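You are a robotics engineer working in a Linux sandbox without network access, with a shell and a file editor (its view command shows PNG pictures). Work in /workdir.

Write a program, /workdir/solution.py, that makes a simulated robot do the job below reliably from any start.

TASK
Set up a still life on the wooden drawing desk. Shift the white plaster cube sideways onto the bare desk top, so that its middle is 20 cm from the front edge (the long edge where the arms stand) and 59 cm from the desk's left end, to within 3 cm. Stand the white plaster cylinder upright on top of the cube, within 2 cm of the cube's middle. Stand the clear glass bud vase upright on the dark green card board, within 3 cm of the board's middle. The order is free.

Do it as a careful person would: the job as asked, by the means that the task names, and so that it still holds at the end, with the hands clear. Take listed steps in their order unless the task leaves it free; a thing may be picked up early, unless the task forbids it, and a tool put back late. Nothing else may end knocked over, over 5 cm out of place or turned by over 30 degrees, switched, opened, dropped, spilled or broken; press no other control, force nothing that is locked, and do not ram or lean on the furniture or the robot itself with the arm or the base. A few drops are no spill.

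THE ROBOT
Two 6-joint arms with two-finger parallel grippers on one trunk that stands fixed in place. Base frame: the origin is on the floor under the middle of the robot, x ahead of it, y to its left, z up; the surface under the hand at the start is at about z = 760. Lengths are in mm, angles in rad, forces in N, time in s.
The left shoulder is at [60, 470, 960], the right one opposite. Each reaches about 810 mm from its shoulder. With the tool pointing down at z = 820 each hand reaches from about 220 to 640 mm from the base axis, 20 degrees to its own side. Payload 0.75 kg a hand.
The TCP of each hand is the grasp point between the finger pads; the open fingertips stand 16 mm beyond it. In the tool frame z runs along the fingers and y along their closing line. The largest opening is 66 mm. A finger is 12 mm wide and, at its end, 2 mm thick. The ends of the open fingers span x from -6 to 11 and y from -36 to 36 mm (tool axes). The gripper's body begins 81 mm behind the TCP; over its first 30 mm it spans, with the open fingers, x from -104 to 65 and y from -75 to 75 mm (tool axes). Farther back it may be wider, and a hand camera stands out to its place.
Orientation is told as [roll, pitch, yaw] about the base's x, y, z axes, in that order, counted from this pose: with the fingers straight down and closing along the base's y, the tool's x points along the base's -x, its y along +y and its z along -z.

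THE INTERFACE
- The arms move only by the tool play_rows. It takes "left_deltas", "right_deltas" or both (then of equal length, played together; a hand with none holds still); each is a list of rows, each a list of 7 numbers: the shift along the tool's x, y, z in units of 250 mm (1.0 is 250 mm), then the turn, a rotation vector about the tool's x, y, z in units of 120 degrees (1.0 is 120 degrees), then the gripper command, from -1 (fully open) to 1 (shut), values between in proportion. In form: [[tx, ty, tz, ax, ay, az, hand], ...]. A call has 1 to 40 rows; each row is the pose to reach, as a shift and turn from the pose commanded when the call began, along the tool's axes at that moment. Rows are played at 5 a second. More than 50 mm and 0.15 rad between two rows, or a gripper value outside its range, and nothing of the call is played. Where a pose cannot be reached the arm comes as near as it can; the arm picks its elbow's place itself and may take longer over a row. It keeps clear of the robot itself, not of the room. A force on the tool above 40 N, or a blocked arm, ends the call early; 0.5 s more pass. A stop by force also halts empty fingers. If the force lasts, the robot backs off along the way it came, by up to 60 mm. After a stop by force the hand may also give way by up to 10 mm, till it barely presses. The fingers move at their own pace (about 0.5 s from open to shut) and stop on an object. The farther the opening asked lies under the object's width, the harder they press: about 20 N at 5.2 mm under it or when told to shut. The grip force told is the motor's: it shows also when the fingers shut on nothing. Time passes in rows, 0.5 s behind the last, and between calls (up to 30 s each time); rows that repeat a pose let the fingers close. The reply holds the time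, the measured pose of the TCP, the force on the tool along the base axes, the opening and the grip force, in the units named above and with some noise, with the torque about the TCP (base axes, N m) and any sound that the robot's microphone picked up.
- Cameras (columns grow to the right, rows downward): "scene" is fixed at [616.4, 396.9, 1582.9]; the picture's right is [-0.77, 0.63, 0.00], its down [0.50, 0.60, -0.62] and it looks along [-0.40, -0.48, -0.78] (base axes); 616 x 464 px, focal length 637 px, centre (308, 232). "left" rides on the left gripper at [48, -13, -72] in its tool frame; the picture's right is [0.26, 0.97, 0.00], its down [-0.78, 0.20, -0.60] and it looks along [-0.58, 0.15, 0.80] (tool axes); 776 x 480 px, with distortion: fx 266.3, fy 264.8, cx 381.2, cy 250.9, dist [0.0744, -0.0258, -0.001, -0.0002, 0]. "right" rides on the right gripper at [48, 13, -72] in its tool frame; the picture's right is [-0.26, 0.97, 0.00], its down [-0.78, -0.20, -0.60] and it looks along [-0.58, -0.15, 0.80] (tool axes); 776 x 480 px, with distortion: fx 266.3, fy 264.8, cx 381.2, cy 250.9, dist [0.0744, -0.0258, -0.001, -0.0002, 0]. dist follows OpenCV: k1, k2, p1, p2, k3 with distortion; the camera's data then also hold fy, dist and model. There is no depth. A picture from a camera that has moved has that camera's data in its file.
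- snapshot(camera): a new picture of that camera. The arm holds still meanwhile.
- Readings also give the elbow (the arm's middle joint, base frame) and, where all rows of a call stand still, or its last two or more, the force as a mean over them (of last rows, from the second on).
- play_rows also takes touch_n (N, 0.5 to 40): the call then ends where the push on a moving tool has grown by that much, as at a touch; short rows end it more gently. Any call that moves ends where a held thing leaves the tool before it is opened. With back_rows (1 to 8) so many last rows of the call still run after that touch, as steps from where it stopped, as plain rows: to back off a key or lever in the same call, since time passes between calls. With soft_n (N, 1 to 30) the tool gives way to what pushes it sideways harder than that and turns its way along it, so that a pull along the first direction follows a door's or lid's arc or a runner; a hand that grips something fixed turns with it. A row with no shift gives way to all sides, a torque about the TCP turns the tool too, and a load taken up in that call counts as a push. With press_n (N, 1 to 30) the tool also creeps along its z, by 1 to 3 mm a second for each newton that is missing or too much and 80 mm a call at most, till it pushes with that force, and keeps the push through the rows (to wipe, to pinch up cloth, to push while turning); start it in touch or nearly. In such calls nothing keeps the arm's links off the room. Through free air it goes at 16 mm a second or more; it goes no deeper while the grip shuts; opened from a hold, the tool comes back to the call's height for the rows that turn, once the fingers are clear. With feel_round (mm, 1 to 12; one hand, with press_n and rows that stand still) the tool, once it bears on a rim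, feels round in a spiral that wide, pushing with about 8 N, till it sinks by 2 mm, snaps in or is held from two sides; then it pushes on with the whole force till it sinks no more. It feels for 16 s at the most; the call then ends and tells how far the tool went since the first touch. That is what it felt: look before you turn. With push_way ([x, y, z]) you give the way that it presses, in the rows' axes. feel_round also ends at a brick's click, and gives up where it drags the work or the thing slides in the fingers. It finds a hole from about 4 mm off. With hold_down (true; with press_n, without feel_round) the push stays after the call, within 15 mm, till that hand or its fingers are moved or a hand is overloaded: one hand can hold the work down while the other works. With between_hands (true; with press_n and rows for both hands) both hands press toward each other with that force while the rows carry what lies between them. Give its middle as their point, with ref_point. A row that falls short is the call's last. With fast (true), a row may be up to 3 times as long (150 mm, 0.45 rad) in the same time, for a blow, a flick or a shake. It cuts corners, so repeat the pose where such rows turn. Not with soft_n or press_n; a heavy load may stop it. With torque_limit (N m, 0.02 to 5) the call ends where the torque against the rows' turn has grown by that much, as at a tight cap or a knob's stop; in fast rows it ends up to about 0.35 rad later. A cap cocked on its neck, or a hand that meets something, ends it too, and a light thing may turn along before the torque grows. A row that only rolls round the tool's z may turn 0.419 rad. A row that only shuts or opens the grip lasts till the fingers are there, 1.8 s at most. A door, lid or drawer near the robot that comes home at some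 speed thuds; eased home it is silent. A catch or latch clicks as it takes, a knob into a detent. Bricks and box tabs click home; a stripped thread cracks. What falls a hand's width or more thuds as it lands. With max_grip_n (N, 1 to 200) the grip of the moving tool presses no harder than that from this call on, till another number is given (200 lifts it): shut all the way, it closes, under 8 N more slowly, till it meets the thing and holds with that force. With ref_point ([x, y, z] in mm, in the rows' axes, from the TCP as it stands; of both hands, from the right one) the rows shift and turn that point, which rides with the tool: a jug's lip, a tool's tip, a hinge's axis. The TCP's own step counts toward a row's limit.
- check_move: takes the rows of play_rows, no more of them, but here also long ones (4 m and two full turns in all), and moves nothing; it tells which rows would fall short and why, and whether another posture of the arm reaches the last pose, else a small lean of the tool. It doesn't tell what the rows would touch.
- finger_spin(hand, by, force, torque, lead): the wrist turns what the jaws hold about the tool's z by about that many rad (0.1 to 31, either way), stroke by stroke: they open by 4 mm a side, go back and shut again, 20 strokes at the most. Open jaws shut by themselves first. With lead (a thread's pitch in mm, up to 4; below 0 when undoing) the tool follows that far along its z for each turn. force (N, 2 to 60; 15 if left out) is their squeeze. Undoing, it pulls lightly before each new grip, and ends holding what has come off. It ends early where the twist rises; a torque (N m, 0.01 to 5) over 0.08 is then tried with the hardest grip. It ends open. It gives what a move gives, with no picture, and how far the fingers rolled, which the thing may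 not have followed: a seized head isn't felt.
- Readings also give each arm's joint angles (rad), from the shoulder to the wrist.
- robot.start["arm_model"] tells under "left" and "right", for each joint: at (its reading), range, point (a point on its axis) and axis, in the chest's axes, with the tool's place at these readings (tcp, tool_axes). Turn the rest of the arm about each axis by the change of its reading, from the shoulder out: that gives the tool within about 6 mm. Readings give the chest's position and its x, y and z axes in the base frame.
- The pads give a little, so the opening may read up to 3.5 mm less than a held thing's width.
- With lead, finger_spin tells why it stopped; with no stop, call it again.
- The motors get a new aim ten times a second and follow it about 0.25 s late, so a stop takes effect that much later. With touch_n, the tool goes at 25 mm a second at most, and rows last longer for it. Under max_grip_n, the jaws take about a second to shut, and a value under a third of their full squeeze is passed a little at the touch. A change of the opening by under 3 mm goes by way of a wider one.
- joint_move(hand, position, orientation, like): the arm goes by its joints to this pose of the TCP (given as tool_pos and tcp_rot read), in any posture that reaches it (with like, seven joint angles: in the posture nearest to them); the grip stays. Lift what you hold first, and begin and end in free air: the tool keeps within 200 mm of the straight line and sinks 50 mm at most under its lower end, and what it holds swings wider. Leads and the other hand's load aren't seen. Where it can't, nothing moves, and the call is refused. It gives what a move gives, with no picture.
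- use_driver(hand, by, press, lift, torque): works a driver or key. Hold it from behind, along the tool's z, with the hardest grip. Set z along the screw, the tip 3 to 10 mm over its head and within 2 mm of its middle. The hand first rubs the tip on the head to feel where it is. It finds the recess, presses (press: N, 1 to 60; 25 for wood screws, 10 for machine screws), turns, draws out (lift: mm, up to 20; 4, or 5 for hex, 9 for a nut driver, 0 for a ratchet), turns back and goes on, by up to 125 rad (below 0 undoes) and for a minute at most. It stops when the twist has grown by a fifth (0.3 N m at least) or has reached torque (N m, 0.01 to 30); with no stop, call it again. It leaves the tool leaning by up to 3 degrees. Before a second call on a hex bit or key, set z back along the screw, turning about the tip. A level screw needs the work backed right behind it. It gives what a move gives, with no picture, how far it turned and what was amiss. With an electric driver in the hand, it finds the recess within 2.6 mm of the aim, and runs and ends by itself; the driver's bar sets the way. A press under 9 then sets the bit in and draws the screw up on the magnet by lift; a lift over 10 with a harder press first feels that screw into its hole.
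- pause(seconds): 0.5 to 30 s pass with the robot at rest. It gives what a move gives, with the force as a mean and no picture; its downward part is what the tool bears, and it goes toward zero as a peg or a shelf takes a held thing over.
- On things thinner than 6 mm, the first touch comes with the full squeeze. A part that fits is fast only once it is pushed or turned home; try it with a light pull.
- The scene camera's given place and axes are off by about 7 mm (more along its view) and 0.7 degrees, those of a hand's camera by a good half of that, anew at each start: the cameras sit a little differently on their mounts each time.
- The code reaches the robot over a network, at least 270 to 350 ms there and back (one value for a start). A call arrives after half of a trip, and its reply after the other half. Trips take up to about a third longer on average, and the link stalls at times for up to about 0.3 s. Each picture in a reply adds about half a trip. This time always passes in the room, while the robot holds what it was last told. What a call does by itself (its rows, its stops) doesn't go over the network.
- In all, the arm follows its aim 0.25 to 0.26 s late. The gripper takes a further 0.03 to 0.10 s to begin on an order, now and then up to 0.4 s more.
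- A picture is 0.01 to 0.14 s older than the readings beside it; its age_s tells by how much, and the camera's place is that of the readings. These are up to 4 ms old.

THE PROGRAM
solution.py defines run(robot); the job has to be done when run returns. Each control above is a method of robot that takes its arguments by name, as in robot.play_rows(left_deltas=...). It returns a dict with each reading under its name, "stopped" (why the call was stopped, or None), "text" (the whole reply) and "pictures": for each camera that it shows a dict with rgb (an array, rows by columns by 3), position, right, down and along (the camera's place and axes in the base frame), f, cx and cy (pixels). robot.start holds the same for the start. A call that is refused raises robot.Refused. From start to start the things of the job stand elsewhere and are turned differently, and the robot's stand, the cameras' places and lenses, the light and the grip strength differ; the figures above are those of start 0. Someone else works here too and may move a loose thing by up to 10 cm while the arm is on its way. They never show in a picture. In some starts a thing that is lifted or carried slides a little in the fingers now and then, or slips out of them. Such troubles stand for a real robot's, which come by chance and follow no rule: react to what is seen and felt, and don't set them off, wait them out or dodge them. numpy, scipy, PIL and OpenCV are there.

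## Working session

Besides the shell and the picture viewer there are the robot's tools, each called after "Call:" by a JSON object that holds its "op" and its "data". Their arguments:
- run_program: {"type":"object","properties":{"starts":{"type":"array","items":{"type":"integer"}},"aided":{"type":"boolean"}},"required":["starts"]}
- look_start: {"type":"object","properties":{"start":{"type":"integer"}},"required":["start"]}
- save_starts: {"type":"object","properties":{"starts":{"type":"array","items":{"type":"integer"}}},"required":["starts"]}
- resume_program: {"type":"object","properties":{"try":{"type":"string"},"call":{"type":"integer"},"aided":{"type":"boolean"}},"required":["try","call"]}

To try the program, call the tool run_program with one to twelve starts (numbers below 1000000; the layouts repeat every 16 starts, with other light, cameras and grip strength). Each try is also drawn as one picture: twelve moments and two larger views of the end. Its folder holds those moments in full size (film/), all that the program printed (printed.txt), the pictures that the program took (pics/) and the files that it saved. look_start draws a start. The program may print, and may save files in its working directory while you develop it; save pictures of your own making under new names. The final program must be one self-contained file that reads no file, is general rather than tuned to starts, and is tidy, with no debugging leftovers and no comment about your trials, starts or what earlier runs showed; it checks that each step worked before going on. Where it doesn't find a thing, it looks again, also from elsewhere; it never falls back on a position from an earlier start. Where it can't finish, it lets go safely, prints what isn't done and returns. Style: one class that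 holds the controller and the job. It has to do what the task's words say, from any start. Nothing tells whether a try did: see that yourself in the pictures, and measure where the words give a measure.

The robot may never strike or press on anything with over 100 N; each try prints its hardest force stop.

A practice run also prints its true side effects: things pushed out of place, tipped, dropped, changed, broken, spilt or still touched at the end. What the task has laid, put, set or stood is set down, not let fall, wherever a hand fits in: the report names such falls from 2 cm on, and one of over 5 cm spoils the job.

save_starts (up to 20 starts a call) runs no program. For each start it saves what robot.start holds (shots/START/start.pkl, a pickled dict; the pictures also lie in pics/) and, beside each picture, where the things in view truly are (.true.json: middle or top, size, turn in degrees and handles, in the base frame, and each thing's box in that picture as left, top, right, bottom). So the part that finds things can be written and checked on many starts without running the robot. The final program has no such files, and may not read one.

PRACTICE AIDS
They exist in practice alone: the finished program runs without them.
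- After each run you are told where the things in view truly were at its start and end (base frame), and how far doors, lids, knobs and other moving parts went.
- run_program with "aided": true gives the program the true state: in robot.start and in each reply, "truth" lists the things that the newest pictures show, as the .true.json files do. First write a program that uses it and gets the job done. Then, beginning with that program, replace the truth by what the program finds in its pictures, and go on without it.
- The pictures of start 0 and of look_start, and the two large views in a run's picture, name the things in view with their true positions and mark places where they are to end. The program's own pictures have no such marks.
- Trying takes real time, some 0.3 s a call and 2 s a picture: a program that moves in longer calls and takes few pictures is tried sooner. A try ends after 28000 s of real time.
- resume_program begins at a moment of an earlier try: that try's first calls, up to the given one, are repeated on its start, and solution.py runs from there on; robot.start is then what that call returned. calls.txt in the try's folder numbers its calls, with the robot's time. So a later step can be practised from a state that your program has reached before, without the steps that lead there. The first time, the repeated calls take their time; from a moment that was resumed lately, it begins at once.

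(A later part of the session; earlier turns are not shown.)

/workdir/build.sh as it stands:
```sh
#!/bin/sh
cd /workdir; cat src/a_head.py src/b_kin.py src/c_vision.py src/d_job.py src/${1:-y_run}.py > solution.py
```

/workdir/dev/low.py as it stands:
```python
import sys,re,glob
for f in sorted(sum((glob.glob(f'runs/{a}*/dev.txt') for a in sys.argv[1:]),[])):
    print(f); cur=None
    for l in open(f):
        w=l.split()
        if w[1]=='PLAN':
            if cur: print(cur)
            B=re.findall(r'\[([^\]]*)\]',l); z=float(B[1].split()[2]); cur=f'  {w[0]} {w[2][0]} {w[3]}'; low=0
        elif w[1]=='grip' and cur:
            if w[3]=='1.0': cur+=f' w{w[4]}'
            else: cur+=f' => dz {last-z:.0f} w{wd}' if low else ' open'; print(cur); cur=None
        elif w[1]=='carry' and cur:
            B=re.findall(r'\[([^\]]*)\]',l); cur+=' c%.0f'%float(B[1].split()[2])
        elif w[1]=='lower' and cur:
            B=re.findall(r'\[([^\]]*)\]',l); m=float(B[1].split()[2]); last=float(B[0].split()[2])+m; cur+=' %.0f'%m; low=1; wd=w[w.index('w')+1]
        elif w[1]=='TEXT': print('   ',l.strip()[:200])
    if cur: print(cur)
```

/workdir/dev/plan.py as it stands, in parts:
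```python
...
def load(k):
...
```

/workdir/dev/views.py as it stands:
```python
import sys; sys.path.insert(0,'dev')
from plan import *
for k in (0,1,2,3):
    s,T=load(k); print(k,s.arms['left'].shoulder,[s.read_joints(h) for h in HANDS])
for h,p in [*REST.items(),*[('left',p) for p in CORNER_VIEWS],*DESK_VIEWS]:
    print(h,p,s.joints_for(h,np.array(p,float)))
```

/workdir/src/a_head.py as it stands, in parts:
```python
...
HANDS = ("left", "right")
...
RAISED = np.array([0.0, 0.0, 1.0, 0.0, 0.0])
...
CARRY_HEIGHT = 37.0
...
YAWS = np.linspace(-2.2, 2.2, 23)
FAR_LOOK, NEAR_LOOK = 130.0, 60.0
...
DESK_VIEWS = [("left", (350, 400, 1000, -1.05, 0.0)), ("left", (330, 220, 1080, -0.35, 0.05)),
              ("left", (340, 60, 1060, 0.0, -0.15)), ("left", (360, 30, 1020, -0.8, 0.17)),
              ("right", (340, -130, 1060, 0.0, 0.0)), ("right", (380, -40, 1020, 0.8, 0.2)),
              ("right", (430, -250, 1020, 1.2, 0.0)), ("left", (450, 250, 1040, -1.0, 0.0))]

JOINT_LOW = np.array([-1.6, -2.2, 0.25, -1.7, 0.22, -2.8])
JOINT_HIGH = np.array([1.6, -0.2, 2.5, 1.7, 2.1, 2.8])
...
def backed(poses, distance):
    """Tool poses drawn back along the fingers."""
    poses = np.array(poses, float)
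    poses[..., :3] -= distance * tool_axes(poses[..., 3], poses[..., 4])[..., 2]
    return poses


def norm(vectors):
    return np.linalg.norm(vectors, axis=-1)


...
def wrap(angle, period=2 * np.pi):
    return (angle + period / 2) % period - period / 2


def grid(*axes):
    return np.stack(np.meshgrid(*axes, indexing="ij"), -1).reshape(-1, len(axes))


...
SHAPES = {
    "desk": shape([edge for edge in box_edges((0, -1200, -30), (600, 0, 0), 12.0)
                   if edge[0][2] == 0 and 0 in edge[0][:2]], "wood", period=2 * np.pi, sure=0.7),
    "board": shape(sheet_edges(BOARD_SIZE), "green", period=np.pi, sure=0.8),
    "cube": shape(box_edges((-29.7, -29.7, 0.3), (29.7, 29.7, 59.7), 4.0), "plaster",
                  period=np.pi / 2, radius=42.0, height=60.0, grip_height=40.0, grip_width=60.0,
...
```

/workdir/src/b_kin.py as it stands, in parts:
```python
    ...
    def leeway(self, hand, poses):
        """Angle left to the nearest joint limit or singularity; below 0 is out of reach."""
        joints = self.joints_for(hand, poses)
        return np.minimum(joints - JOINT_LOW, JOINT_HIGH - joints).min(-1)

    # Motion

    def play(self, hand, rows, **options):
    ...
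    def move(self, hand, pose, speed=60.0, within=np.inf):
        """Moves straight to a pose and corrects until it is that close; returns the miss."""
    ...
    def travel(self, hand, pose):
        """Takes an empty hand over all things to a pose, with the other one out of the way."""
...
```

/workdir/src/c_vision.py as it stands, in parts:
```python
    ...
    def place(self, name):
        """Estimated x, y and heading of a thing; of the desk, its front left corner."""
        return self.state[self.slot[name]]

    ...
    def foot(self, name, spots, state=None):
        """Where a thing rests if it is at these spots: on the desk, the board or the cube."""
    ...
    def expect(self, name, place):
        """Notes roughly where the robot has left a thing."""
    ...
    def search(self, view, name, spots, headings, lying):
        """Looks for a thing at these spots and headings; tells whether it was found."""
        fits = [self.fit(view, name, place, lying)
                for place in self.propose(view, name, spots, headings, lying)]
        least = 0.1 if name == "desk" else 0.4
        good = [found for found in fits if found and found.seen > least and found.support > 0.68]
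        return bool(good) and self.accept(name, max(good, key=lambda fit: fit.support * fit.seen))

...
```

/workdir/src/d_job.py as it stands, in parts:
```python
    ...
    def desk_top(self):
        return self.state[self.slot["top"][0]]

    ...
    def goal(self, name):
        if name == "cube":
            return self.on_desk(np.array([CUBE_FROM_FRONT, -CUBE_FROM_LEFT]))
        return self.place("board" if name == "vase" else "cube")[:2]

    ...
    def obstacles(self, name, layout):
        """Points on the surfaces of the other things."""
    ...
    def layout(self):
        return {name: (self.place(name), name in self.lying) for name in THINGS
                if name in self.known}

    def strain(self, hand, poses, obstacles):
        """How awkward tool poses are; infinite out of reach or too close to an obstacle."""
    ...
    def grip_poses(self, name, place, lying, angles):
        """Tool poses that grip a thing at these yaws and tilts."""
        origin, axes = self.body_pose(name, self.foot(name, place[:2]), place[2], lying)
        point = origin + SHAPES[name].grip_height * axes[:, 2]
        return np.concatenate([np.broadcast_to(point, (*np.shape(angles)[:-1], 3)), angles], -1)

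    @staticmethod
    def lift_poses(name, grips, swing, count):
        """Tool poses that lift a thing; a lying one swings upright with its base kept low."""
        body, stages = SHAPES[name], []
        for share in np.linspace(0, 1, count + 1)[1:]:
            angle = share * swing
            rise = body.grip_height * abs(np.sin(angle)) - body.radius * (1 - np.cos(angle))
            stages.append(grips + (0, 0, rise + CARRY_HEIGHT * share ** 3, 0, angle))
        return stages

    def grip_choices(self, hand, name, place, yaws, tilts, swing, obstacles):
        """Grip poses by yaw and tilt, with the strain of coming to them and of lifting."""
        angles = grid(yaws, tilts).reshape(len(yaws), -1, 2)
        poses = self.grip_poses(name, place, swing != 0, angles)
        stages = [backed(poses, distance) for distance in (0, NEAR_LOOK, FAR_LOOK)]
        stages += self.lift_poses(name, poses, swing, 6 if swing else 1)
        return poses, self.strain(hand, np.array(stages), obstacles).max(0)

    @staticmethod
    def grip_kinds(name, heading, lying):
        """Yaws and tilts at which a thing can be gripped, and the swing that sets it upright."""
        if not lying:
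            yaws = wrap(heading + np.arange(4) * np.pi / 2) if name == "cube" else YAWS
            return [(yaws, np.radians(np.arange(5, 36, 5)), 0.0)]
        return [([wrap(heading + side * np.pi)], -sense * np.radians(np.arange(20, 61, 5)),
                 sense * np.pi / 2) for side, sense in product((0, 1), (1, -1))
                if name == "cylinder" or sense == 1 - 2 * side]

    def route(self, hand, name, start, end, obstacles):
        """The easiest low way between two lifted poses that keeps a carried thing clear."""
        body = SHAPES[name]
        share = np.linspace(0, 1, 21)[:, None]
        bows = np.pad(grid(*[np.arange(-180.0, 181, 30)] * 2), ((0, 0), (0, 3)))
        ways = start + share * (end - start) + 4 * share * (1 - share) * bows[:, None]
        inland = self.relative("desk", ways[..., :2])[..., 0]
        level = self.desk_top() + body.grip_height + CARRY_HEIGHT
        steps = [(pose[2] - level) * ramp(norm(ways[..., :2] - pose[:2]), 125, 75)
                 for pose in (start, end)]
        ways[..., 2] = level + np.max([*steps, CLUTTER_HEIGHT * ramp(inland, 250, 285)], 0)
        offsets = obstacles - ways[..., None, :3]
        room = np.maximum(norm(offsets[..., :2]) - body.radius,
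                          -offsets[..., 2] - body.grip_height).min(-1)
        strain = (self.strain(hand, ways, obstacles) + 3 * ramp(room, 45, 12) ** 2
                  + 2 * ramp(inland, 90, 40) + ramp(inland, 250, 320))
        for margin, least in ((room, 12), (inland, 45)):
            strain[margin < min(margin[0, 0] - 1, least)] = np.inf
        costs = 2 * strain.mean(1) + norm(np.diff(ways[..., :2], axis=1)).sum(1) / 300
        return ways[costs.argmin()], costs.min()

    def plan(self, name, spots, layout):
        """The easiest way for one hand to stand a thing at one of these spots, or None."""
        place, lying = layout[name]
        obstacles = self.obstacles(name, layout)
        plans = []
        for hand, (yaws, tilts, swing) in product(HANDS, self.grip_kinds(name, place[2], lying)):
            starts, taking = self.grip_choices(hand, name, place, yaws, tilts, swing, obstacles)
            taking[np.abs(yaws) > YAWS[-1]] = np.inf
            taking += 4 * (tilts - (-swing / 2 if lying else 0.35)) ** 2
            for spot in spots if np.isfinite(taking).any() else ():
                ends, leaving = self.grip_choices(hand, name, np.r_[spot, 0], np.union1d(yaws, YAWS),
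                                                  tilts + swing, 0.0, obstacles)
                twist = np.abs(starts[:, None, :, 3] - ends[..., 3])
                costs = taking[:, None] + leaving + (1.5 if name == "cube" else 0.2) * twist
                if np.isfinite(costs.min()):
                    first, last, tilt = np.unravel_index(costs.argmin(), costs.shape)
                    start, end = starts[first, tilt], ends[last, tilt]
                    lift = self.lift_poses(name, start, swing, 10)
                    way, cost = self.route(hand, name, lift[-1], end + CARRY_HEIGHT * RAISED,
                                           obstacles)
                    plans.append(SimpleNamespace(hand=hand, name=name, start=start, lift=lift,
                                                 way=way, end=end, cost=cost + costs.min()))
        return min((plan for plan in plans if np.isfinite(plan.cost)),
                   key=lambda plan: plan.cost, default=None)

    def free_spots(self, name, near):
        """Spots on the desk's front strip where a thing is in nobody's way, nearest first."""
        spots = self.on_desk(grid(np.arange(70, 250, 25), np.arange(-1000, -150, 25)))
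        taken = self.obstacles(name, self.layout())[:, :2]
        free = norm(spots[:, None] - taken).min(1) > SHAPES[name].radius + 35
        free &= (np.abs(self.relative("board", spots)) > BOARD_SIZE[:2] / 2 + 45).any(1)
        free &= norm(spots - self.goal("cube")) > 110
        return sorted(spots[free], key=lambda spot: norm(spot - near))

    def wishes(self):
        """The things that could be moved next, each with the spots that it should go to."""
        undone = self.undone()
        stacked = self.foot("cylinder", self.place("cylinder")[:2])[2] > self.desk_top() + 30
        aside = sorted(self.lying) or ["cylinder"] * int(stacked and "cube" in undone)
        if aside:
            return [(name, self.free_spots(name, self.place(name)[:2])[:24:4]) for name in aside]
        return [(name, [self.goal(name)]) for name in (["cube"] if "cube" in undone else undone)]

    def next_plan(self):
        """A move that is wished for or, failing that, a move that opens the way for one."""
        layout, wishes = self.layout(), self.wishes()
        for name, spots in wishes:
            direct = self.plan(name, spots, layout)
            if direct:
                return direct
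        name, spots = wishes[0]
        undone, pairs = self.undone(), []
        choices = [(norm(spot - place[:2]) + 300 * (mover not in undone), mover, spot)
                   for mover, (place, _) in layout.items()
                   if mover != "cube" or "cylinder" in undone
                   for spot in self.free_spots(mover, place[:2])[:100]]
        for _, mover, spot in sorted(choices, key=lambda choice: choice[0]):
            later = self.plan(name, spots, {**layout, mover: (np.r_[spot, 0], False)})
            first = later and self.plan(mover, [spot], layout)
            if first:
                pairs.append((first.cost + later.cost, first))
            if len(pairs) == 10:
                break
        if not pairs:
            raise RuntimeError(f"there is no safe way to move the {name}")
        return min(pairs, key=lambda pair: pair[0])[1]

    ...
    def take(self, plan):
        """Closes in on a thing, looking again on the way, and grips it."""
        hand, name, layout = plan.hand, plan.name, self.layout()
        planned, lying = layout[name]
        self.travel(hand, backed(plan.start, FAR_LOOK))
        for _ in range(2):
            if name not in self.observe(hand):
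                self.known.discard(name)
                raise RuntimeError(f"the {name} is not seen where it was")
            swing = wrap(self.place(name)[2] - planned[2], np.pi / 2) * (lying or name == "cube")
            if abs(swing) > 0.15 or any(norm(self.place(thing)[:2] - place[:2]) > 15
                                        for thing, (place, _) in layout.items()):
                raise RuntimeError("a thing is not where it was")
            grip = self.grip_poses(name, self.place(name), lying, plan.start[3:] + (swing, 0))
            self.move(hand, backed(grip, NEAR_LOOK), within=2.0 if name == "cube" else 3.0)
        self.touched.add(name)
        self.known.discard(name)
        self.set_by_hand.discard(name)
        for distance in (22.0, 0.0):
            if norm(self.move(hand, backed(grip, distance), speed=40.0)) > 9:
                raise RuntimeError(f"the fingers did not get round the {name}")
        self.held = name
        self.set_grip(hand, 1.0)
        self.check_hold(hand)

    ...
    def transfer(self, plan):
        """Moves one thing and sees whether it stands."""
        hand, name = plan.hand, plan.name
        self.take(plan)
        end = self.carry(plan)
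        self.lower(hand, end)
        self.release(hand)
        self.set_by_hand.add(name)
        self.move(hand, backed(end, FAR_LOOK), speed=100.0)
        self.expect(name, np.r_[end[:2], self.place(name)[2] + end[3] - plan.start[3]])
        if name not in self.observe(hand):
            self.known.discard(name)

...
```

```bash
cd /workdir && cp -r src src_v2 && python3 - <<'E'
import re
p='src/a_head.py'; t=open(p).read()
t=t.replace('("left", (340, 60, 1060, 0.0, -0.15)), ("left", (360, 30, 1020, -0.8, 0.17)),','("left", (330, 90, 1040, 0.0, -0.1)), ("left", (355, 35, 1020, -0.8, 0.2)),')
t=t.replace('("right", (380, -40, 1020, 0.8, 0.2))','("right", (375, -50, 1020, 0.8, 0.2))')
t=t.replace('JOINT_LOW = np.array([-1.6, -2.2, 0.25, -1.7, 0.22, -2.8])','JOINT_LOW = np.array([-1.6, -2.2, 0.55, -1.7, 0.22, -2.8])')
open(p,'w').write(t)
p='src/d_job.py'; t=open(p).read()
a=t.index('    @staticmethod\n    def lift_poses'); b=t.index('    def route(')
t=t[:a]+'''    @staticmethod
    def lift_poses(name, grips, lying):
        """Tool poses that lift a thing; with a lying one the fingers come to point down."""
        body = SHAPES[name]
        if not lying:
            return [grips + CARRY_HEIGHT * RAISED]
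        rise = (CARRY_HEIGHT + body.grip_height - body.radius) * RAISED
        return [grips * (1, 1, 1, 1, 1 - share ** 2) + share * rise
                for share in (0.25, 0.5, 0.75, 1.0)]

    def grip_choices(self, hand, name, place, lying, yaws, tilts, obstacles):
        """Grip poses by yaw and tilt, with the strain of coming to them and of lifting."""
        poses = self.grip_poses(name, place, lying, grid(yaws, tilts).reshape(len(yaws), -1, 2))
        stages = [backed(poses, distance) for distance in (0, NEAR_LOOK, FAR_LOOK)]
        stages += self.lift_poses(name, poses, lying)
        return poses, self.strain(hand, np.array(stages), obstacles).max(0)

    @staticmethod
    def grip_kinds(name, heading, lying):
        """Yaws and tilts at which a thing can be gripped, and the swing that sets it upright."""
        if not lying:
            yaws = wrap(heading + np.arange(4) * np.pi / 2) if name == "cube" else YAWS
            return [(yaws, np.radians(np.arange(5, 46, 5)), 0.0)]
        return [([wrap(heading + side * np.pi)], -sense * np.radians(np.arange(30, 61, 5)),
                 sense * np.pi / 2) for side, sense in product((0, 1), (1, -1))
                if name == "cylinder" or sense == 1 - 2 * side]

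'''+t[b:]
t=t.replace('''        room = np.maximum(norm(offsets[..., :2]) - body.radius,
''','''        girth = body.radius + body.grip_height * np.abs(np.sin(ways[..., 4:] - end[4]))
        room = np.maximum(norm(offsets[..., :2]) - girth,
''')
t=t.replace('self.grip_choices(hand, name, place, yaws, tilts, swing, obstacles)','self.grip_choices(hand, name, place, lying, yaws, tilts, obstacles)')
t=t.replace('''self.grip_choices(hand, name, np.r_[spot, 0], np.union1d(yaws, YAWS),
                                                  tilts + swing, 0.0, obstacles)''','''self.grip_choices(hand, name, np.r_[spot, 0], False,
                                                  np.union1d(yaws, YAWS), tilts + swing, obstacles)''')
t=t.replace('lift = self.lift_poses(name, start, swing, 10)','lift = self.lift_poses(name, start, lying)')
a=t.index('    def wishes('); b=t.index('    def next_plan(')
t=t[:a]+'''    def wishes(self):
        """The things that could be moved next, each with the spots that it should go to."""
        undone = self.undone()
        due = ["cube"] if "cube" in undone else undone
        stacked = self.foot("cylinder", self.place("cylinder")[:2])[2] > self.desk_top() + 30
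        urgent = sorted(self.lying) or ["cylinder"] * int(stacked and "cube" in undone)
        return ([(name, [self.goal(name)]) for name in due if name in (urgent or due)]
                + [(name, self.free_spots(name, self.place(name)[:2])[:48:6]) for name in urgent])

'''+t[b:]
t=t.replace('name, spots = wishes[0]','name, spots = wishes[-1]')
open(p,'w').write(t)
E
cat > dev/ly.py <<'E'
import sys; sys.path.insert(0,'dev')
from plan import *
rng=np.random.default_rng(0)
for name in('cylinder','vase'):
  out=[];c=0
  for i in range(60):
    s,T=load(1 if i%2 else 4); g=s.goal('cube'); s.expect('cube',np.r_[g,0]); s.set_by_hand.add('cube')
    o='vase' if name=='cylinder' else 'cylinder'; s.expect(o,np.r_[s.goal(o),0]); s.set_by_hand.add(o)
    while 1:
        p=g+[rng.uniform(-150,130),rng.uniform(-100 if name=='cylinder' else -220,300)]
        if norm(p-g)>(100 if name=='cylinder' else 130) and (name=='vase' or norm(p-s.goal('vase'))>100): break
    h=rng.uniform(-np.pi,np.pi); s.expect(name,np.r_[p,h]); s.lying.add(name)
    for w,(n,sp) in enumerate(s.wishes()):
        P=s.plan(n,sp,s.layout())
        if P: break
    if not P:
        ob=s.obstacles(name,s.layout())
        f=[any(np.isfinite(s.grip_choices(hd,name,s.place(name),True,y,t,O)[1]).any() and abs(y[0])<=YAWS[-1] for hd in HANDS for y,t,_ in s.grip_kinds(name,h,True)) for O in (ob,ob[:1])]
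    c+=bool(P)
    out.append(f'{p[0]:.0f},{p[1]:.0f},{np.degrees(h):.0f}:'+(f'{w}{P.hand[0]}{np.degrees(P.start[4]):.0f}/{P.cost:.1f}' if P else f'NONE{f[0]:d}{f[1]:d}'))
  print(name,c,' '.join(o for o in out if len(sys.argv)>1 or 'NONE' in o))
E
python3 dev/views.py | tail -8; python3 dev/plan.py | grep -v '{' | awk '{printf "%s %s", $1,$2; for(i=NF-4;i<NF;i++) printf " %s",$i; printf "; "} END{print ""}' | sed 's/right cube/\nright cube/g'; time python3 dev/ly.py all
```

```text
left (350, 400, 1000, -1.05, 0.0) [-0.24 -1.55  1.77 -0.    1.35  0.81]
left (330, 220, 1080, -0.35, 0.05) [-0.76 -1.38  1.31  0.02  1.59 -0.41]
left (330, 90, 1040, 0.0, -0.1) [-0.92 -0.94  0.84 -0.08  1.73 -0.93]
left (355, 35, 1020, -0.8, 0.2) [-0.99 -0.91  0.87  0.04  1.42 -0.19]
right (340, -130, 1060, 0.0, 0.0) [ 0.88 -1.09  0.99 -0.    1.67  0.88]
right (375, -50, 1020, 0.8, 0.2) [ 0.94 -0.92  0.87 -0.03  1.42  0.14]
right (430, -250, 1020, 1.2, 0.0) [ 0.54 -1.13  1.18  0.    1.51 -0.66]
left (450, 250, 1040, -1.0, 0.0) [-0.51 -1.07  1.03 -0.    1.61  0.49]

right cube cost 0.62 lee 0.30; left cylinder cost 1.73 lee 0.28; left vase cost 0.38 lee 0.47; right vase cost 1.64 lee 0.25; 
right cube cost 0.61 lee 0.30; left cylinder cost 1.21 lee 0.26; left vase cost 0.61 lee 0.55; right vase cost 2.08 lee 0.21; 
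right cube cost 0.62 lee 0.29; left vase cost 3.31 lee 0.22; left cylinder cost 0.81 lee 0.39; 
right cube cost 1.14 lee 0.25; left vase cost 3.61 lee 0.13; left cylinder cost 0.69 lee 0.44; 
right cube cost 0.66 lee 0.36; left vase cost 3.45 lee 0.22; left cylinder cost 0.74 lee 0.44; 
right cube cost 0.63 lee 0.30; right cylinder cost 1.12 lee 0.29; left vase cost 0.35 lee 0.63; right vase cost 2.07 lee 0.21; 
right cube cost 0.62 lee 0.29; left vase cost 3.42 lee 0.23; left cylinder cost 0.82 lee 0.38; 
right cube cost 0.84 lee 0.48; right vase cost 2.17 lee 0.32; left cylinder cost 1.57 lee 0.34; 
right cube cost 1.34 lee 0.41; right vase cost 2.18 lee 0.23; left cylinder cost 0.76 lee 0.34; 
right cube cost 0.83 lee 0.35; right vase cost 3.07 lee 0.12; left cylinder cost 1.10 lee 0.26; 
right cube cost 1.08 lee 0.20; left cylinder cost 0.93 lee 0.35; left vase cost 0.55 lee 0.60; right vase cost 1.78 lee 0.25; 
right cube cost 0.86 lee 0.38; left vase cost 3.53 lee 0.24; left cylinder cost 0.81 lee 0.40; 
right cube cost 0.56 lee 0.46; right vase cost 3.05 lee 0.11; left cylinder cost 0.96 lee 0.34; 
right cube cost 1.58 lee 0.36; right vase cost 3.68 lee 0.07; left cylinder cost 0.90 lee 0.32; 
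right cube cost 0.62 lee 0.30; left cylinder cost 1.24 lee 0.26; left vase cost 0.49 lee 0.55; right vase cost 2.07 lee 0.21; 
right cube cost 1.11 lee 0.18; left vase cost 2.60 lee 0.25; left cylinder cost 0.82 lee 0.54; 
cylinder 44 281,-63,113:0l30/4.0 576,123,83:NONE00 422,304,114:0l35/1.8 321,223,-168:0l35/2.4 512,147,-72:NONE11 355,148,53:0l40/1.3 549,322,67:0l35/1.9 502,155,-40:0l30/2.5 308,219,9:0l35/1.4 407,74,140:0l30/3.2 532,73,26:NONE00 410,118,-58:0l30/3.0 380,286,-98:0l35/1.2 553,195,-94:NONE11 515,-47,-59:NONE00 362,60,107:0l30/2.8 335,-49,-34:1r55/4.7 376,-84,29:1r40/4.2 354,199,-108:0l40/1.8 584,26,-142:NONE00 446,301,-21:NONE00 587,80,-27:NONE00 444,328,162:0l-30/2.2 449,183,-1:0l40/1.5 418,244,-31:NONE00 526,164,156:0l30/2.4 302,222,154:0l-30/2.3 591,-114,131:NONE00 545,313,-126:0l40/1.7 592,236,116:0l45/3.0 495,299,-84:0l40/1.9 581,-104,84:NONE00 482,135,154:0l30/4.2 339,217,-156:0l35/2.0 540,155,-87:NONE00 388,235,-99:0l35/1.3 305,45,31:0l40/1.8 475,204,22:0l40/1.3 499,181,165:0l30/2.2 423,101,34:0l40/3.1 384,294,-164:0l35/1.5 550,46,119:NONE00 273,76,-152:0l30/2.7 517,258,-134:0l40/1.4 512,-46,-43:NONE00 440,76,172:0l45/2.8 346,275,137:0l-30/1.9 599,6,-114:NONE00 516,255,60:0l35/1.6 588,250,89:0l-30/3.0 310,198,77:0l35/1.4 367,38,148:0l40/2.6 427,161,-110:0l40/2.1 467,89,-148:NONE01 545,159,-178:0l45/2.7 536,271,32:0l40/1.7 432,171,166:0l35/1.9 340,80,88:0l40/2.1 320,85,-157:0l35/2.6 431,229,-10:0l35/2.2
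vase 27 526,208,150:NONE00 356,-202,-155:0r30/2.5 513,140,-1:NONE00 366,110,-66:NONE00 412,221,-147:1l40/0.8 597,-145,167:NONE00 453,285,-157:1l40/0.3 411,277,101:1l40/0.3 516,-145,75:NONE00 541,176,-64:NONE00 422,-131,-33:NONE00 320,147,127:NONE00 309,176,116:NONE00 595,199,-27:NONE00 544,316,1:NONE00 531,235,-9:NONE00 512,175,-74:NONE00 341,8,-26:NONE00 304,296,66:1l35/0.3 551,226,30:NONE00 281,180,25:1l-30/1.1 548,278,-54:NONE00 435,-124,81:NONE00 398,-141,131:0r45/2.7 522,-145,71:NONE00 412,-149,63:NONE00 534,-86,4:NONE00 327,-155,138:0r35/2.0 273,181,78:1l40/0.7 341,-112,27:NONE00 380,326,153:NONE00 363,67,71:1l45/1.6 470,279,-57:NONE00 387,187,31:1l-30/0.5 290,-181,29:0r-30/2.4 374,267,-141:1l40/0.5 335,199,52:1l-30/0.4 523,-197,-53:NONE00 281,-89,160:0r30/2.8 366,203,116:1l30/1.5 501,164,121:1l40/1.3 532,119,149:1l30/2.3 500,-97,89:NONE00 583,-191,-178:0r45/1.6 360,325,-85:1l35/0.6 553,-150,31:NONE00 538,183,173:1l40/1.6 481,271,121:1l35/0.6 488,272,47:NONE00 383,164,-119:1l-30/1.2 458,205,-140:1l30/3.5 492,121,31:NONE00 334,172,70:1l40/0.3 375,265,62:1l40/0.2 419,247,-5:NONE00 364,130,124:NONE00 316,266,142:NONE00 334,-137,49:NONE00 324,-129,2:NONE00 548,-127,-153:0r30/3.3
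real	0m43.764s
user	0m41.685s
sys	0m2.250s
```

```bash
cd /workdir && python3 - <<'E'
p='src/b_kin.py'; t=open(p).read()
t=t.replace('''    # Motion
''','''    def eased(self, hand, poses):
        """The same poses with as much of their tilt as the arm takes with ease."""
        options = np.array([poses * (1, 1, 1, 1, share) for share in np.linspace(1, 0, 7)])
        best = np.minimum(self.leeway(hand, options), 0.3).argmax(0)
        return np.choose(best[..., None], options)

    # Motion
''')
open(p,'w').write(t)
p='src/d_job.py'; t=open(p).read()
a=t.index('    @staticmethod\n    def lift_poses'); b=t.index('    @staticmethod\n    def grip_kinds')
t=t[:a]+'''    def hover_poses(self, hand, grips):
        """Tool poses from which a hand looks at a thing before it closes in."""
        slant = np.clip(grips[..., 4:], 0.0, 0.55)
        above = backed(np.concatenate([grips[..., :4], slant], -1), FAR_LOOK)
        return self.eased(hand, np.concatenate([above[..., :4], grips[..., 4:]], -1))

    def lift_poses(self, hand, name, grips, lying):
        """Tool poses that lift a thing; a lying one begins to swing upright."""
        top = grips + CARRY_HEIGHT * RAISED
        if not lying:
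            return [top]
        top = self.eased(hand, top + (SHAPES[name].grip_height - SHAPES[name].radius) * RAISED)
        return [grips + (top - grips) * share * (1, 1, 1, 1, share)
                for share in (0.25, 0.5, 0.75, 1.0)]

    def grip_choices(self, hand, name, place, lying, yaws, tilts, obstacles):
        """Grip poses by yaw and tilt, with the strain of coming to them and of lifting."""
        poses = self.grip_poses(name, place, lying, grid(yaws, tilts).reshape(len(yaws), -1, 2))
        stages = [self.hover_poses(hand, poses), backed(poses, NEAR_LOOK), poses,
                  *self.lift_poses(hand, name, poses, lying)]
        return poses, self.strain(hand, np.array(stages), obstacles).max(0)

'''+t[b:]
a=t.index('                if np.isfinite(costs.min()):'); b=t.index('    def free_spots')
t=t[:a]+'''                for index in np.argsort(costs, None)[:np.isfinite(costs).sum()][:24:3]:
                    first, last, tilt = np.unravel_index(index, costs.shape)
                    start, end = starts[first, tilt], ends[last, tilt]
                    lift = self.lift_poses(hand, name, start, lying)
                    way, cost = self.route(hand, name, lift[-1], end + CARRY_HEIGHT * RAISED,
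                                           obstacles)
                    if np.isfinite(cost):
                        plans.append(SimpleNamespace(hand=hand, name=name, start=start, lift=lift,
                                                     way=way, end=end,
                                                     cost=cost + costs.flat[index]))
                        break
        return min(plans, key=lambda plan: plan.cost, default=None)

'''+t[b:]
t=t.replace('self.travel(hand, backed(plan.start, FAR_LOOK))','self.travel(hand, self.hover_poses(hand, plan.start))')
t=t.replace('self.move(hand, backed(end, FAR_LOOK), speed=100.0)','self.move(hand, self.hover_poses(hand, end), speed=100.0)')
open(p,'w').write(t)
E
python3 dev/plan.py | grep -v '{' | awk '{printf "%s %s", $1,$2; for(i=NF-3;i<NF;i+=2) printf " %s",$i; printf "; "} END{print ""}' | sed 's/right cube/\nright cube/g'; time python3 dev/ly.py
```

```text
right cube 0.62 0.30; left cylinder 1.73 0.28; left vase 0.30 0.58; right vase 2.15 0.19; 
right cube 0.61 0.30; left cylinder 1.21 0.26; left vase 0.58 0.64; right vase 2.13 0.19; 
right cube 0.62 0.29; left vase 3.31 0.22; left cylinder 0.81 0.39; 
right cube 1.14 0.25; left vase 3.61 0.13; left cylinder 0.69 0.44; 
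right cube 0.66 0.36; left vase 3.45 0.22; left cylinder 0.74 0.44; 
right cube 0.63 0.30; right cylinder 1.12 0.29; left vase 0.33 0.70; right vase 2.15 0.19; 
right cube 0.62 0.29; left vase 3.42 0.23; left cylinder 0.82 0.38; 
right cube 0.84 0.48; right vase 2.17 0.32; left cylinder 1.57 0.34; 
right cube 1.34 0.41; right vase 2.18 0.23; left cylinder 0.76 0.34; 
right cube 0.83 0.35; right vase 3.07 0.12; left cylinder 1.10 0.26; 
right cube 1.08 0.20; left cylinder 0.93 0.35; left vase 0.55 0.60; right vase 1.78 0.25; 
right cube 0.86 0.38; left vase 3.53 0.24; left cylinder 0.81 0.40; 
right cube 0.56 0.46; right vase 3.05 0.11; left cylinder 0.96 0.34; 
right cube 1.58 0.36; right vase 3.68 0.07; left cylinder 0.90 0.32; 
right cube 0.62 0.30; left cylinder 1.24 0.26; left vase 0.46 0.64; right vase 2.14 0.19; 
right cube 1.11 0.18; left vase 2.60 0.25; left cylinder 0.82 0.54; 
cylinder 52 532,73,26:NONE01 515,-47,-59:NONE01 584,26,-142:NONE01 591,-114,131:NONE00 581,-104,84:NONE01 512,-46,-43:NONE01 599,6,-114:NONE01 467,89,-148:NONE01
vase 30 526,208,150:NONE00 513,140,-1:NONE00 366,110,-66:NONE01 597,-145,167:NONE01 516,-145,75:NONE00 541,176,-64:NONE00 320,147,127:NONE00 309,176,116:NONE00 595,199,-27:NONE00 544,316,1:NONE00 531,235,-9:NONE00 512,175,-74:NONE00 341,8,-26:NONE00 551,226,30:NONE00 548,278,-54:NONE00 435,-124,81:NONE01 522,-145,71:NONE00 412,-149,63:NONE00 534,-86,4:NONE00 341,-112,27:NONE00 380,326,153:NONE00 470,279,-57:NONE00 523,-197,-53:NONE00 500,-97,89:NONE01 553,-150,31:NONE00 492,121,31:NONE00 419,247,-5:NONE00 364,130,124:NONE00 316,266,142:NONE00 334,-137,49:NONE00
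real	0m46.732s
user	0m44.698s
sys	0m2.211s
```

```bash
cd /workdir && grep -h -B1 -A1 'out of reach' runs/00[678]*/dev.txt | cut -c1-420; python3 - <<'E'
import pickle
L=pickle.load(open('/workdir/runs/008_start1/log.pkl','rb'))
print(L[-1][1]['text'])
E
```

```text
252 lower r [ 477. -159.  908.] miss [0.9 2.4 4.6] Fz 15.9 w 20.3 # [1, 1, 1, -1, 1, 1] [-1, 1, 1, -1, -1, 1] [2.8, -6.5, -1.9, 0.8, -6.5, 1.9]
255 TEXT ["right hand out of reach, approached as far as the arm can: row 1 (row 1: the arm can't take that pose from this posture; short by 0.0 mm and 0.052 rad)"]
255 grip right -1.0 20.6 20.0 [ 477.7  -156.18  912.66    0.8     0.45]
time_s: 266.1
left_tool_pos: [302.8, 366.4, 1029.1]
left_tcp_rot: [-0.039, -0.108, -1.107]
left_force: [-6.0, 3.2, -5.0]
left_ft_torque: [-0.2, -0.23, 0.03]
left_grip_width: 66.0
left_grip_force: 0.1
left_joint angles: [0.325, -0.342, 0.0, 2.03, 0.105, 1.405, -0.799]
left_elbow: [18.6, 484.2, 1264.9]
right_tool_pos: [304.0, -373.8, 1031.2]
right_tcp_rot: [-0.035, -0.082, 1.092]
right_force: [10.7, 5.3, 3.8]
right_ft_torque: [0.22, -0.3, -0.08]
right_grip_width: 65.9
right_grip_force: 0.0
right_joint angles: [0.353, -0.37, 0.0, 2.044, 0.03, 1.384, -0.744]
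right_elbow: [10.6, -486.9, 1259.0]
right joints allow a turn about the tool's z of: [3.665, -2.269]
chest position: [0.0, 0.1, 960.0]
chest axes: [[1.0, 0.0, 0.0], [0.0, 1.0, 0.0], [0.0, 0.0, 1.0]]
```

```bash
cd /workdir && grep -h -B14 -A6 'out of reach' runs/008_start1/dev.txt | grep -v 'conf\|DISC' | cut -c1-130; grep -h ' grip ' runs/00[678]*/dev.txt | grep -- '-1.0' | awk '{printf "%s ", $5}'; python3 - <<'E'
import pickle
L=pickle.load(open('/workdir/runs/008_start1/log.pkl','rb'))
print(L[0][1]['arm_model']['right'])
E
```

```text
243 LOOK 25 left [ 295.11  371.95 1032.32   -1.14    0.12]
243 LOOK 26 scene 
247 lower r [ 477. -159.  911.] miss [ 0.8 -0.6  2.2] Fz -1.6 w 20.4 # [-1, 1, -1, 1, 1, -1] [-1, 1, -1, -1, 1, 1] [-0.1, -3.0, -3
249 lower r [ 477. -159.  909.] miss [1.7 0.8 4.7] Fz 9.4 w 20.4 # [-1, 1, -1, -1, 1, 1] [1, 1, 1, 1, -1, -1] [-1.2, -6.4, -3.1, 2
251 lower r [ 477. -159.  908.] miss [-0.2  2.8  4.6] Fz 8.7 w 20.3 # [1, 1, 1, 1, -1, -1] [1, 1, 1, -1, 1, 1] [4.8, -5.7, -5.1, -
252 lower r [ 477. -159.  908.] miss [0.9 2.4 4.6] Fz 15.9 w 20.3 # [1, 1, 1, -1, 1, 1] [-1, 1, 1, -1, -1, 1] [2.8, -6.5, -1.9, 0.
255 TEXT ["right hand out of reach, approached as far as the arm can: row 1 (row 1: the arm can't take that pose from this posture
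255 grip right -1.0 20.6 20.0 [ 477.7  -156.18  912.66    0.8     0.45]
258 release r [ 459. -175.  967.] miss [ -3.9  -6.7 -12.5] Fz -2.2 w 65.9 # [-1, 1, 1, -1, -1, 1] [-1, -1, 1, -1, 1, 1] [-7.8, -16
260 transfer r [ 439. -198.  997.] miss [-0.2 -0.7  0.9] Fz -9.9 w 65.9 # [-1, -1, 1, -1, 1, 1] [-1, -1, -1, -1, 1, 1] [-1.5, -5.1
260 LOOK 27 right [ 438.11 -199.12  997.07    0.8     0.44]
65.9 65.7 65.9 66.0 65.9 66.1 65.9 66.1 66.2 66.0 66.0 65.8 66.0 66.3 65.7 65.9 66.1 66.2 66.1 66.0 65.9 66.0 66.0 66.2 66.1 65.9 65.7 65.9 65.9 66.0 66.4 65.9 65.8 65.9 66.1 65.8 66.0 20.6 66.0 66.4 65.9 65.8 66.2 65.9 65.5 66.0 66.0 66.3 66.2 65.9 59.3 65.9 66.1 66.0 65.8 66.5 65.8 {'at': [1.04179, 0.14486, 0.0, 1.34896, 0.00035, 1.65998, 1.03899], 'range': [[-3.05433, 3.05433], [-1.81514, 1.22173], [0.0, 0.0], [0.03491, 3.10669], [-3.05433, 3.05433], [-1.8326, 2.19911], [-3.05433, 3.05433]], 'point': [[60.0, -470.0, -48.1], [60.0, -470.0, 0.0], [60.0, -470.0, 0.0], [111.6, -381.8, 288.3], [212.2, -209.6, 303.7], [262.6, -123.5, 311.4], [261.9, -124.6, 206.6]], 'axis': [[0.0, 0.0, 1.0], [-0.8633, 0.5047, 0.0], [0.0, 0.0, 0.0], [-0.8633, 0.5047, 0.0], [0.5032, 0.8607, 0.077], [-0.8633, 0.5047, 0.0004], [-0.0064, -0.0103, -0.9999]], 'slides': [False, False, False, False, False, False, False], 'tcp': [261.3, -125.6, 111.6], 'tool_axes': [[-1.0, -0.0019, 0.0057], [-0.002, 0.9999, -0.0102], [-0.0056, -0.0102, -0.9999]]}
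```

```bash
cd /workdir && grep -B6 -A3 ' grip .* -1.0 59' runs/00[678]*/dev.txt | grep -v 'conf\|DISC' | cut -c1-250; grep -h TEXT runs/00[678]*/dev.txt | cut -d' ' -f2- | cut -c1-160 | sort | uniq -c; grep -n '25[0-9]\.[0-9] s' runs/008_start1/calls.txt
```

```text
      7 TEXT ["left joints allow a turn about the tool's z of: [1.571, -4.363]"]
     18 TEXT ["left joints allow a turn about the tool's z of: [1.745, -4.189]"]
     11 TEXT ["left joints allow a turn about the tool's z of: [1.745, -4.363]"]
      1 TEXT ["left joints allow a turn about the tool's z of: [1.92, -4.014]"]
     11 TEXT ["left joints allow a turn about the tool's z of: [1.92, -4.189]"]
      6 TEXT ["left joints allow a turn about the tool's z of: [2.094, -3.84]"]
      2 TEXT ["left joints allow a turn about the tool's z of: [2.269, -3.665]"]
     11 TEXT ["left joints allow a turn about the tool's z of: [2.269, -3.84]"]
     11 TEXT ["left joints allow a turn about the tool's z of: [2.967, -2.967]"]
      3 TEXT ["left joints allow a turn about the tool's z of: [3.142, -2.793]"]
      2 TEXT ["left joints allow a turn about the tool's z of: [3.142, -2.967]"]
      2 TEXT ["left joints allow a turn about the tool's z of: [3.316, -2.618]"]
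      1 TEXT ["left joints allow a turn about the tool's z of: [3.491, -2.618]"]
      7 TEXT ["left joints allow a turn about the tool's z of: [3.84, -2.094]"]
      1 TEXT ["left joints allow a turn about the tool's z of: [4.014, -1.92]"]
      2 TEXT ["left joints allow a turn about the tool's z of: [4.014, -2.094]"]
     12 TEXT ["left joints allow a turn about the tool's z of: [4.538, -1.396]"]
      3 TEXT ["left joints allow a turn about the tool's z of: [4.712, -1.396]"]
      1 TEXT ["right hand out of reach, approached as far as the arm can: row 1 (row 1: the arm can't take that pose from this posture; short by 0.0 mm and 0.052 rad)"]
      2 TEXT ["right joints allow a turn about the tool's z of: [2.094, -3.84]"]
     11 TEXT ["right joints allow a turn about the tool's z of: [2.967, -2.967]"]
     14 TEXT ["right joints allow a turn about the tool's z of: [3.665, -2.269]"]
     12 TEXT ["right joints allow a turn about the tool's z of: [3.84, -2.094]"]
      2 TEXT ["right joints allow a turn about the tool's z of: [3.84, -2.269]"]
     11 TEXT ["right joints allow a turn about the tool's z of: [4.014, -1.92]"]
      9 TEXT ["right joints allow a turn about the tool's z of: [4.189, -1.745]"]
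      7 TEXT ["right joints allow a turn about the tool's z of: [4.363, -1.571]"]
      2 TEXT ["right joints allow a turn about the tool's z of: [4.363, -1.745]"]
      3 TEXT ["right joints allow a turn about the tool's z of: [4.538, -1.571]"]
      1 TEXT ['stopped in row 11 (left hand): the held thing left the tool; the commanded pose is now the measured one']
      2 TEXT ['stopped in row 11 (right hand): the held thing left the tool; the commanded pose is now the measured one']
      1 TEXT ['stopped in row 14 (left hand): the held thing left the tool; the commanded pose is now the measured one']
      1 TEXT ['stops so far: 1, the hardest at 40 N', 'stopped in row 4 (right hand): the force on the tool passed its limit at 40 N (the readings are from after the st
      1 TEXT ['stops so far: 1, the hardest at 40 N']
      1 TEXT ['stops so far: 2, the hardest at 40 N', 'stopped in row 4 (right hand): the force on the tool passed its limit at 40 N (the readings are from after the st
113:113 250.7 s play_rows
114:114 252.3 s play_rows
115:115 254.7 s play_rows
116:116 257.8 s play_rows
117:117 259.8 s play_rows
```

```bash
cd /workdir && grep -h -B3 -A2 ' grip .* 59.3' runs/00[678]*/dev.txt | grep -- ' grip .*-1.0' | cut -c1-200
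```

```text
126 grip right 1.0 59.3 31.7 [ 427.99 -130.59  802.28    1.7     0.52]
```

```bash
cd /workdir && (python3 dev/low.py 006; python3 dev/low.py 007; python3 dev/low.py 008) | cut -c1-150 | head -90; grep -B3 -A3 'left the tool' runs/007_start1/dev.txt | cut -c1-120; grep 'PLAN.*cylinder' runs/007_start1/dev.txt runs/008_start1/dev.txt
```

```text
runs/006_start0/dev.txt
    6 TEXT ["left joints allow a turn about the tool's z of: [3.142, -2.967]"]
    10 TEXT ["left joints allow a turn about the tool's z of: [3.316, -2.618]"]
    15 TEXT ["left joints allow a turn about the tool's z of: [2.269, -3.84]"]
    25 TEXT ["right joints allow a turn about the tool's z of: [3.84, -2.269]"]
    28 TEXT ["left joints allow a turn about the tool's z of: [3.491, -2.618]"]
    36 TEXT ["left joints allow a turn about the tool's z of: [4.014, -1.92]"]
    42 TEXT ["left joints allow a turn about the tool's z of: [3.142, -2.793]"]
    49 TEXT ["left joints allow a turn about the tool's z of: [2.094, -3.84]"]
    54 TEXT ["right joints allow a turn about the tool's z of: [2.094, -3.84]"]
    62 TEXT ["right joints allow a turn about the tool's z of: [4.363, -1.571]"]
    66 TEXT ["right joints allow a turn about the tool's z of: [4.363, -1.571]"]
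    68 TEXT ["right joints allow a turn about the tool's z of: [4.363, -1.571]"]
    70 TEXT ["right joints allow a turn about the tool's z of: [4.363, -1.571]"]
    72 TEXT ["right joints allow a turn about the tool's z of: [4.363, -1.571]"]
    74 TEXT ["right joints allow a turn about the tool's z of: [4.538, -1.571]"]
    76 TEXT ["right joints allow a turn about the tool's z of: [4.538, -1.571]"]
    78 TEXT ["right joints allow a turn about the tool's z of: [4.538, -1.571]"]
    81 TEXT ["right joints allow a turn about the tool's z of: [4.363, -1.571]"]
    82 TEXT ["right joints allow a turn about the tool's z of: [4.363, -1.571]"]
    86 TEXT ["right joints allow a turn about the tool's z of: [4.014, -1.92]"]
    90 TEXT ["right joints allow a turn about the tool's z of: [4.014, -1.92]"]
    92 TEXT ["right joints allow a turn about the tool's z of: [4.014, -1.92]"]
    94 TEXT ["right joints allow a turn about the tool's z of: [4.014, -1.92]"]
    95 TEXT ["right joints allow a turn about the tool's z of: [4.014, -1.92]"]
    97 TEXT ["right joints allow a turn about the tool's z of: [4.014, -1.92]"]
    98 TEXT ["right joints allow a turn about the tool's z of: [4.014, -1.92]"]
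    100 TEXT ["right joints allow a turn about the tool's z of: [4.014, -1.92]"]
    102 TEXT ["right joints allow a turn about the tool's z of: [4.014, -1.92]"]
  54 r cube w59.6 open
    105 TEXT ["right joints allow a turn about the tool's z of: [4.014, -1.92]"]
    108 TEXT ["right joints allow a turn about the tool's z of: [4.014, -1.92]"]
    113 TEXT ["right joints allow a turn about the tool's z of: [3.84, -2.094]"]
    117 TEXT ["left joints allow a turn about the tool's z of: [4.538, -1.396]"]
    121 TEXT ["left joints allow a turn about the tool's z of: [4.538, -1.396]"]
    123 TEXT ["left joints allow a turn about the tool's z of: [4.538, -1.396]"]
    125 TEXT ["left joints allow a turn about the tool's z of: [4.538, -1.396]"]
    126 TEXT ["left joints allow a turn about the tool's z of: [4.538, -1.396]"]
    129 TEXT ["left joints allow a turn about the tool's z of: [4.538, -1.396]"]
  108 l cylinder open
    132 TEXT ["left joints allow a turn about the tool's z of: [4.538, -1.396]"]
    137 TEXT ["left joints allow a turn about the tool's z of: [2.269, -3.84]"]
    143 TEXT ["left joints allow a turn about the tool's z of: [4.538, -1.396]"]
    147 TEXT ["left joints allow a turn about the tool's z of: [4.538, -1.396]"]
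    150 TEXT ["left joints allow a turn about the tool's z of: [4.538, -1.396]"]
    152 TEXT ["left joints allow a turn about the tool's z of: [4.712, -1.396]"]
    154 TEXT ["left joints allow a turn about the tool's z of: [4.712, -1.396]"]
    156 TEXT ["left joints allow a turn about the tool's z of: [4.712, -1.396]"]
    159 TEXT ["left joints allow a turn about the tool's z of: [4.538, -1.396]"]
    160 TEXT ["left joints allow a turn about the tool's z of: [4.538, -1.396]"]
    166 TEXT ["left joints allow a turn about the tool's z of: [3.84, -2.094]"]
    170 TEXT ["left joints allow a turn about the tool's z of: [3.84, -2.094]"]
    171 TEXT ["left joints allow a turn about the tool's z of: [3.84, -2.094]"]
    173 TEXT ["left joints allow a turn about the tool's z of: [3.84, -2.094]"]
    174 TEXT ["left joints allow a turn about the tool's z of: [3.84, -2.094]"]
    177 TEXT ["left joints allow a turn about the tool's z of: [3.84, -2.094]"]
  137 l cylinder w53.4 open
    180 TEXT ["left joints allow a turn about the tool's z of: [3.84, -2.094]"]
    182 TEXT ["left joints allow a turn about the tool's z of: [4.014, -2.094]"]
    190 TEXT ["left joints allow a turn about the tool's z of: [1.745, -4.363]"]
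    194 TEXT ["left joints allow a turn about the tool's z of: [1.745, -4.363]"]
    196 TEXT ["left joints allow a turn about the tool's z of: [1.745, -4.363]"]
    198 TEXT ["left joints allow a turn about the tool's z of: [1.745, -4.189]"]
    201 TEXT ["left joints allow a turn about the tool's z of: [1.745, -4.363]"]
    202 TEXT ["left joints allow a turn about the tool's z of: [1.745, -4.363]"]
    204 TEXT ["left joints allow a turn about the tool's z of: [1.745, -4.363]"]
    206 TEXT ["left joints allow a turn about the tool's z of: [1.745, -4.363]"]
    208 TEXT ["left joints allow a turn about the tool's z of: [1.745, -4.363]"]
    210 TEXT ["left joints allow a turn about the tool's z of: [1.745, -4.363]"]
    212 TEXT ["left joints allow a turn about the tool's z of: [1.745, -4.363]"]
    215 TEXT ["left joints allow a turn about the tool's z of: [1.745, -4.189]"]
    218 TEXT ["left joints allow a turn about the tool's z of: [1.745, -4.189]"]
    220 TEXT ["left joints allow a turn about the tool's z of: [1.745, -4.189]"]
    222 TEXT ["left joints allow a turn about the tool's z of: [1.745, -4.189]"]
    224 TEXT ["left joints allow a turn about the tool's z of: [1.745, -4.189]"]
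    226 TEXT ["left joints allow a turn about the tool's z of: [1.745, -4.189]"]
    227 TEXT ["left joints allow a turn about the tool's z of: [1.745, -4.189]"]
    229 TEXT ["left joints allow a turn about the tool's z of: [1.745, -4.189]"]
    231 TEXT ["left joints allow a turn about the tool's z of: [1.745, -4.189]"]
    232 TEXT ["left joints allow a turn about the tool's z of: [1.745, -4.189]"]
    234 TEXT ["left joints allow a turn about the tool's z of: [1.745, -4.189]"]
    236 TEXT ["left joints allow a turn about the tool's z of: [1.745, -4.189]"]
    237 TEXT ["left joints allow a turn about the tool's z of: [1.745, -4.189]"]
    239 TEXT ["left joints allow a turn about the tool's z of: [1.745, -4.189]"]
    242 TEXT ["left joints allow a turn about the tool's z of: [1.745, -4.189]"]
  182 l vase w17.4 open
    245 TEXT ["left joints allow a turn about the tool's z of: [1.745, -4.189]"]
    247 TEXT ["left joints allow a turn about the tool's z of: [1.745, -4.189]"]
    252 TEXT ["left joints allow a turn about the tool's z of: [2.094, -3.84]"]
    257 TEXT ["right joints allow a turn about the tool's z of: [2.967, -2.967]"]
141 grip left 1.0 53.0 32.2 [385.55 104.89 828.71  -1.4    0.44]
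144 carry l [384. 108. 866.] miss [-1.3  3.5 -4.9] Fz -12.6 w 53.0 # [-1, 1, -1, -1, -1, 1] [1, -1, -1, 1, 1, -1] [1.1, 
145 carry l [384. 108. 866.] miss [-0.2 -1.9  0.5] Fz -9.8 w 53.0 # [1, -1, -1, 1, 1, -1] [-1, -1, -1, -1, -1, 1] [-2.1,
149 TEXT ['stopped in row 14 (left hand): the held thing left the tool; the commanded pose is now the measured one']
149 carry l [473. -17. 926.] miss [1.5 1.1 1.8] Fz 2.9 w 0.0 # [-1, -1, -1, -1, -1, 1] [0, 0, 0, 0, 0, 0] [1.1, -4.8, 3.
149 LETGO
152 grip left -1.0 66.0 0.1 [473.05 -15.72 925.8   -1.2    0.44]
runs/007_start1/dev.txt:119 PLAN left cylinder [383.99 107.66 828.74  -1.4    0.44] [472.87 -16.5  888.74  -1.2    0.44] mid [398.43  75.58 891.65  -1.3    0.44] cost 0.80
runs/008_start1/dev.txt:102 PLAN left cylinder [383.72 107.73 828.46  -1.4    0.44] [471.37 -18.05 888.46  -1.2    0.44] mid [397.54  74.84 873.07  -1.3    0.44] cost 0.94Exception ignored on flushing sys.stdout:
BrokenPipeError: [Errno 32] Broken pipe
Exception ignored on flushing sys.stdout:
BrokenPipeError: [Errno 32] Broken pipe
```

```bash
cd /workdir && cat > dev/low.py <<'E'
import sys,glob,re
import numpy as np
def arr(t): return [np.array(x.split(),float) for x in re.findall(r'\[([-0-9. e]+)\]',t)]
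for f in sorted(glob.glob(f'runs/{sys.argv[1]}*/dev.txt')):
    out=[];F=0
    for l in open(f):
        w=l.split()
        if len(w)<2: continue
        m=re.search(r' F (\S+)',l)
        if m: F=max(F,float(m[1]))
        if w[1]=='PLAN': end=arr(l)[1]; out.append(f'| {w[2][0]} {w[3][:3]}')
        elif w[1]=='grip' and w[3]=='-1.0': out.append('dz%.0f'%(arr(l)[0][2]-end[2]))
        elif w[1]=='TEXT' and 'joints allow' not in l: out.append('SLIP' if 'left the tool' in l else 'FORCE' if 'passed its limit' in l else '' if 'stops so far' in l else l[:120])
        elif w[1]=='LETGO': out.append('letgo')
    print(f.split('/')[1],' '.join(out),'maxF',F)
E
python3 dev/low.py 00[678]
```

```text
Traceback (most recent call last):
  File "/workdir/dev/low.py", line 10, in <module>
    if m: F=max(F,float(m[1]))
                  ~~~~~^^^^^^
ValueError: could not convert string to float: '[-15.7,'
```

```bash
cd /workdir && sed -i 's/ F (\\S+)/ Fn (\\S+)/' dev/low.py && python3 dev/low.py '00[78]'
```

```text
007_start1 | r cub dz0 | l cyl SLIP letgo dz37 letgo letgo letgo letgo letgo letgo letgo letgo letgo letgo letgo letgo maxF 0
007_start3 | r cub dz-6 | l vas dz1 letgo letgo letgo letgo letgo letgo letgo letgo letgo letgo letgo letgo maxF 0
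007_start4 | r cub dz-3 | l vas dz-1 | l cyl dz1 maxF 0
007_start5 | r cub dz-9 | l cyl letgo dz-7 | r cyl dz-4 | l vas dz-8 | r vas dz-8 letgo letgo letgo letgo letgo letgo letgo letgo letgo maxF 0
007_start6 | r cub dz-7 | l vas dz22 | l cyl letgo dz2 | r vas letgo letgo letgo letgo letgo letgo letgo letgo letgo letgo letgo maxF 0
007_start7 | r cub dz-8 | r vas dz-12 | l cyl dz1 maxF 0
007_start8 | l cyl dz32 | r cub letgo dz95 | r cub dz-9 | r vas dz-11 | l cyl dz-0 letgo letgo letgo letgo letgo letgo letgo letgo letgo maxF 0
007_start9 | r cub dz-9 | r vas dz-7 | l cyl dz-3 maxF 0
008_start1 | r cub dz-3 | l cyl dz-2 | l vas dz-13 | r vas 255 TEXT ["right hand out of reach, approached as far as the arm can: row 1 (row 1: the arm can't take that pose from th dz33 maxF 0
008_start10 | r cub dz-5 | l cyl dz1 | l vas dz2 | r vas dz4 maxF 0
008_start11 | r cub SLIP letgo dz43 | r cub dz-8 | l vas dz1 | l cyl SLIP letgo dz27 letgo letgo maxF 0
008_start12 | r cub dz-3 | r vas dz-11 | l cyl dz-3 maxF 0
008_start13 | r cub SLIP letgo dz30 | r cub dz2 | r vas FORCE letgo  FORCE maxF 0
008_start14 | r cub dz-1 | l cyl letgo dz-8 | l cyl dz-3 | l vas dz-3 | r vas dz-11 maxF 0
```

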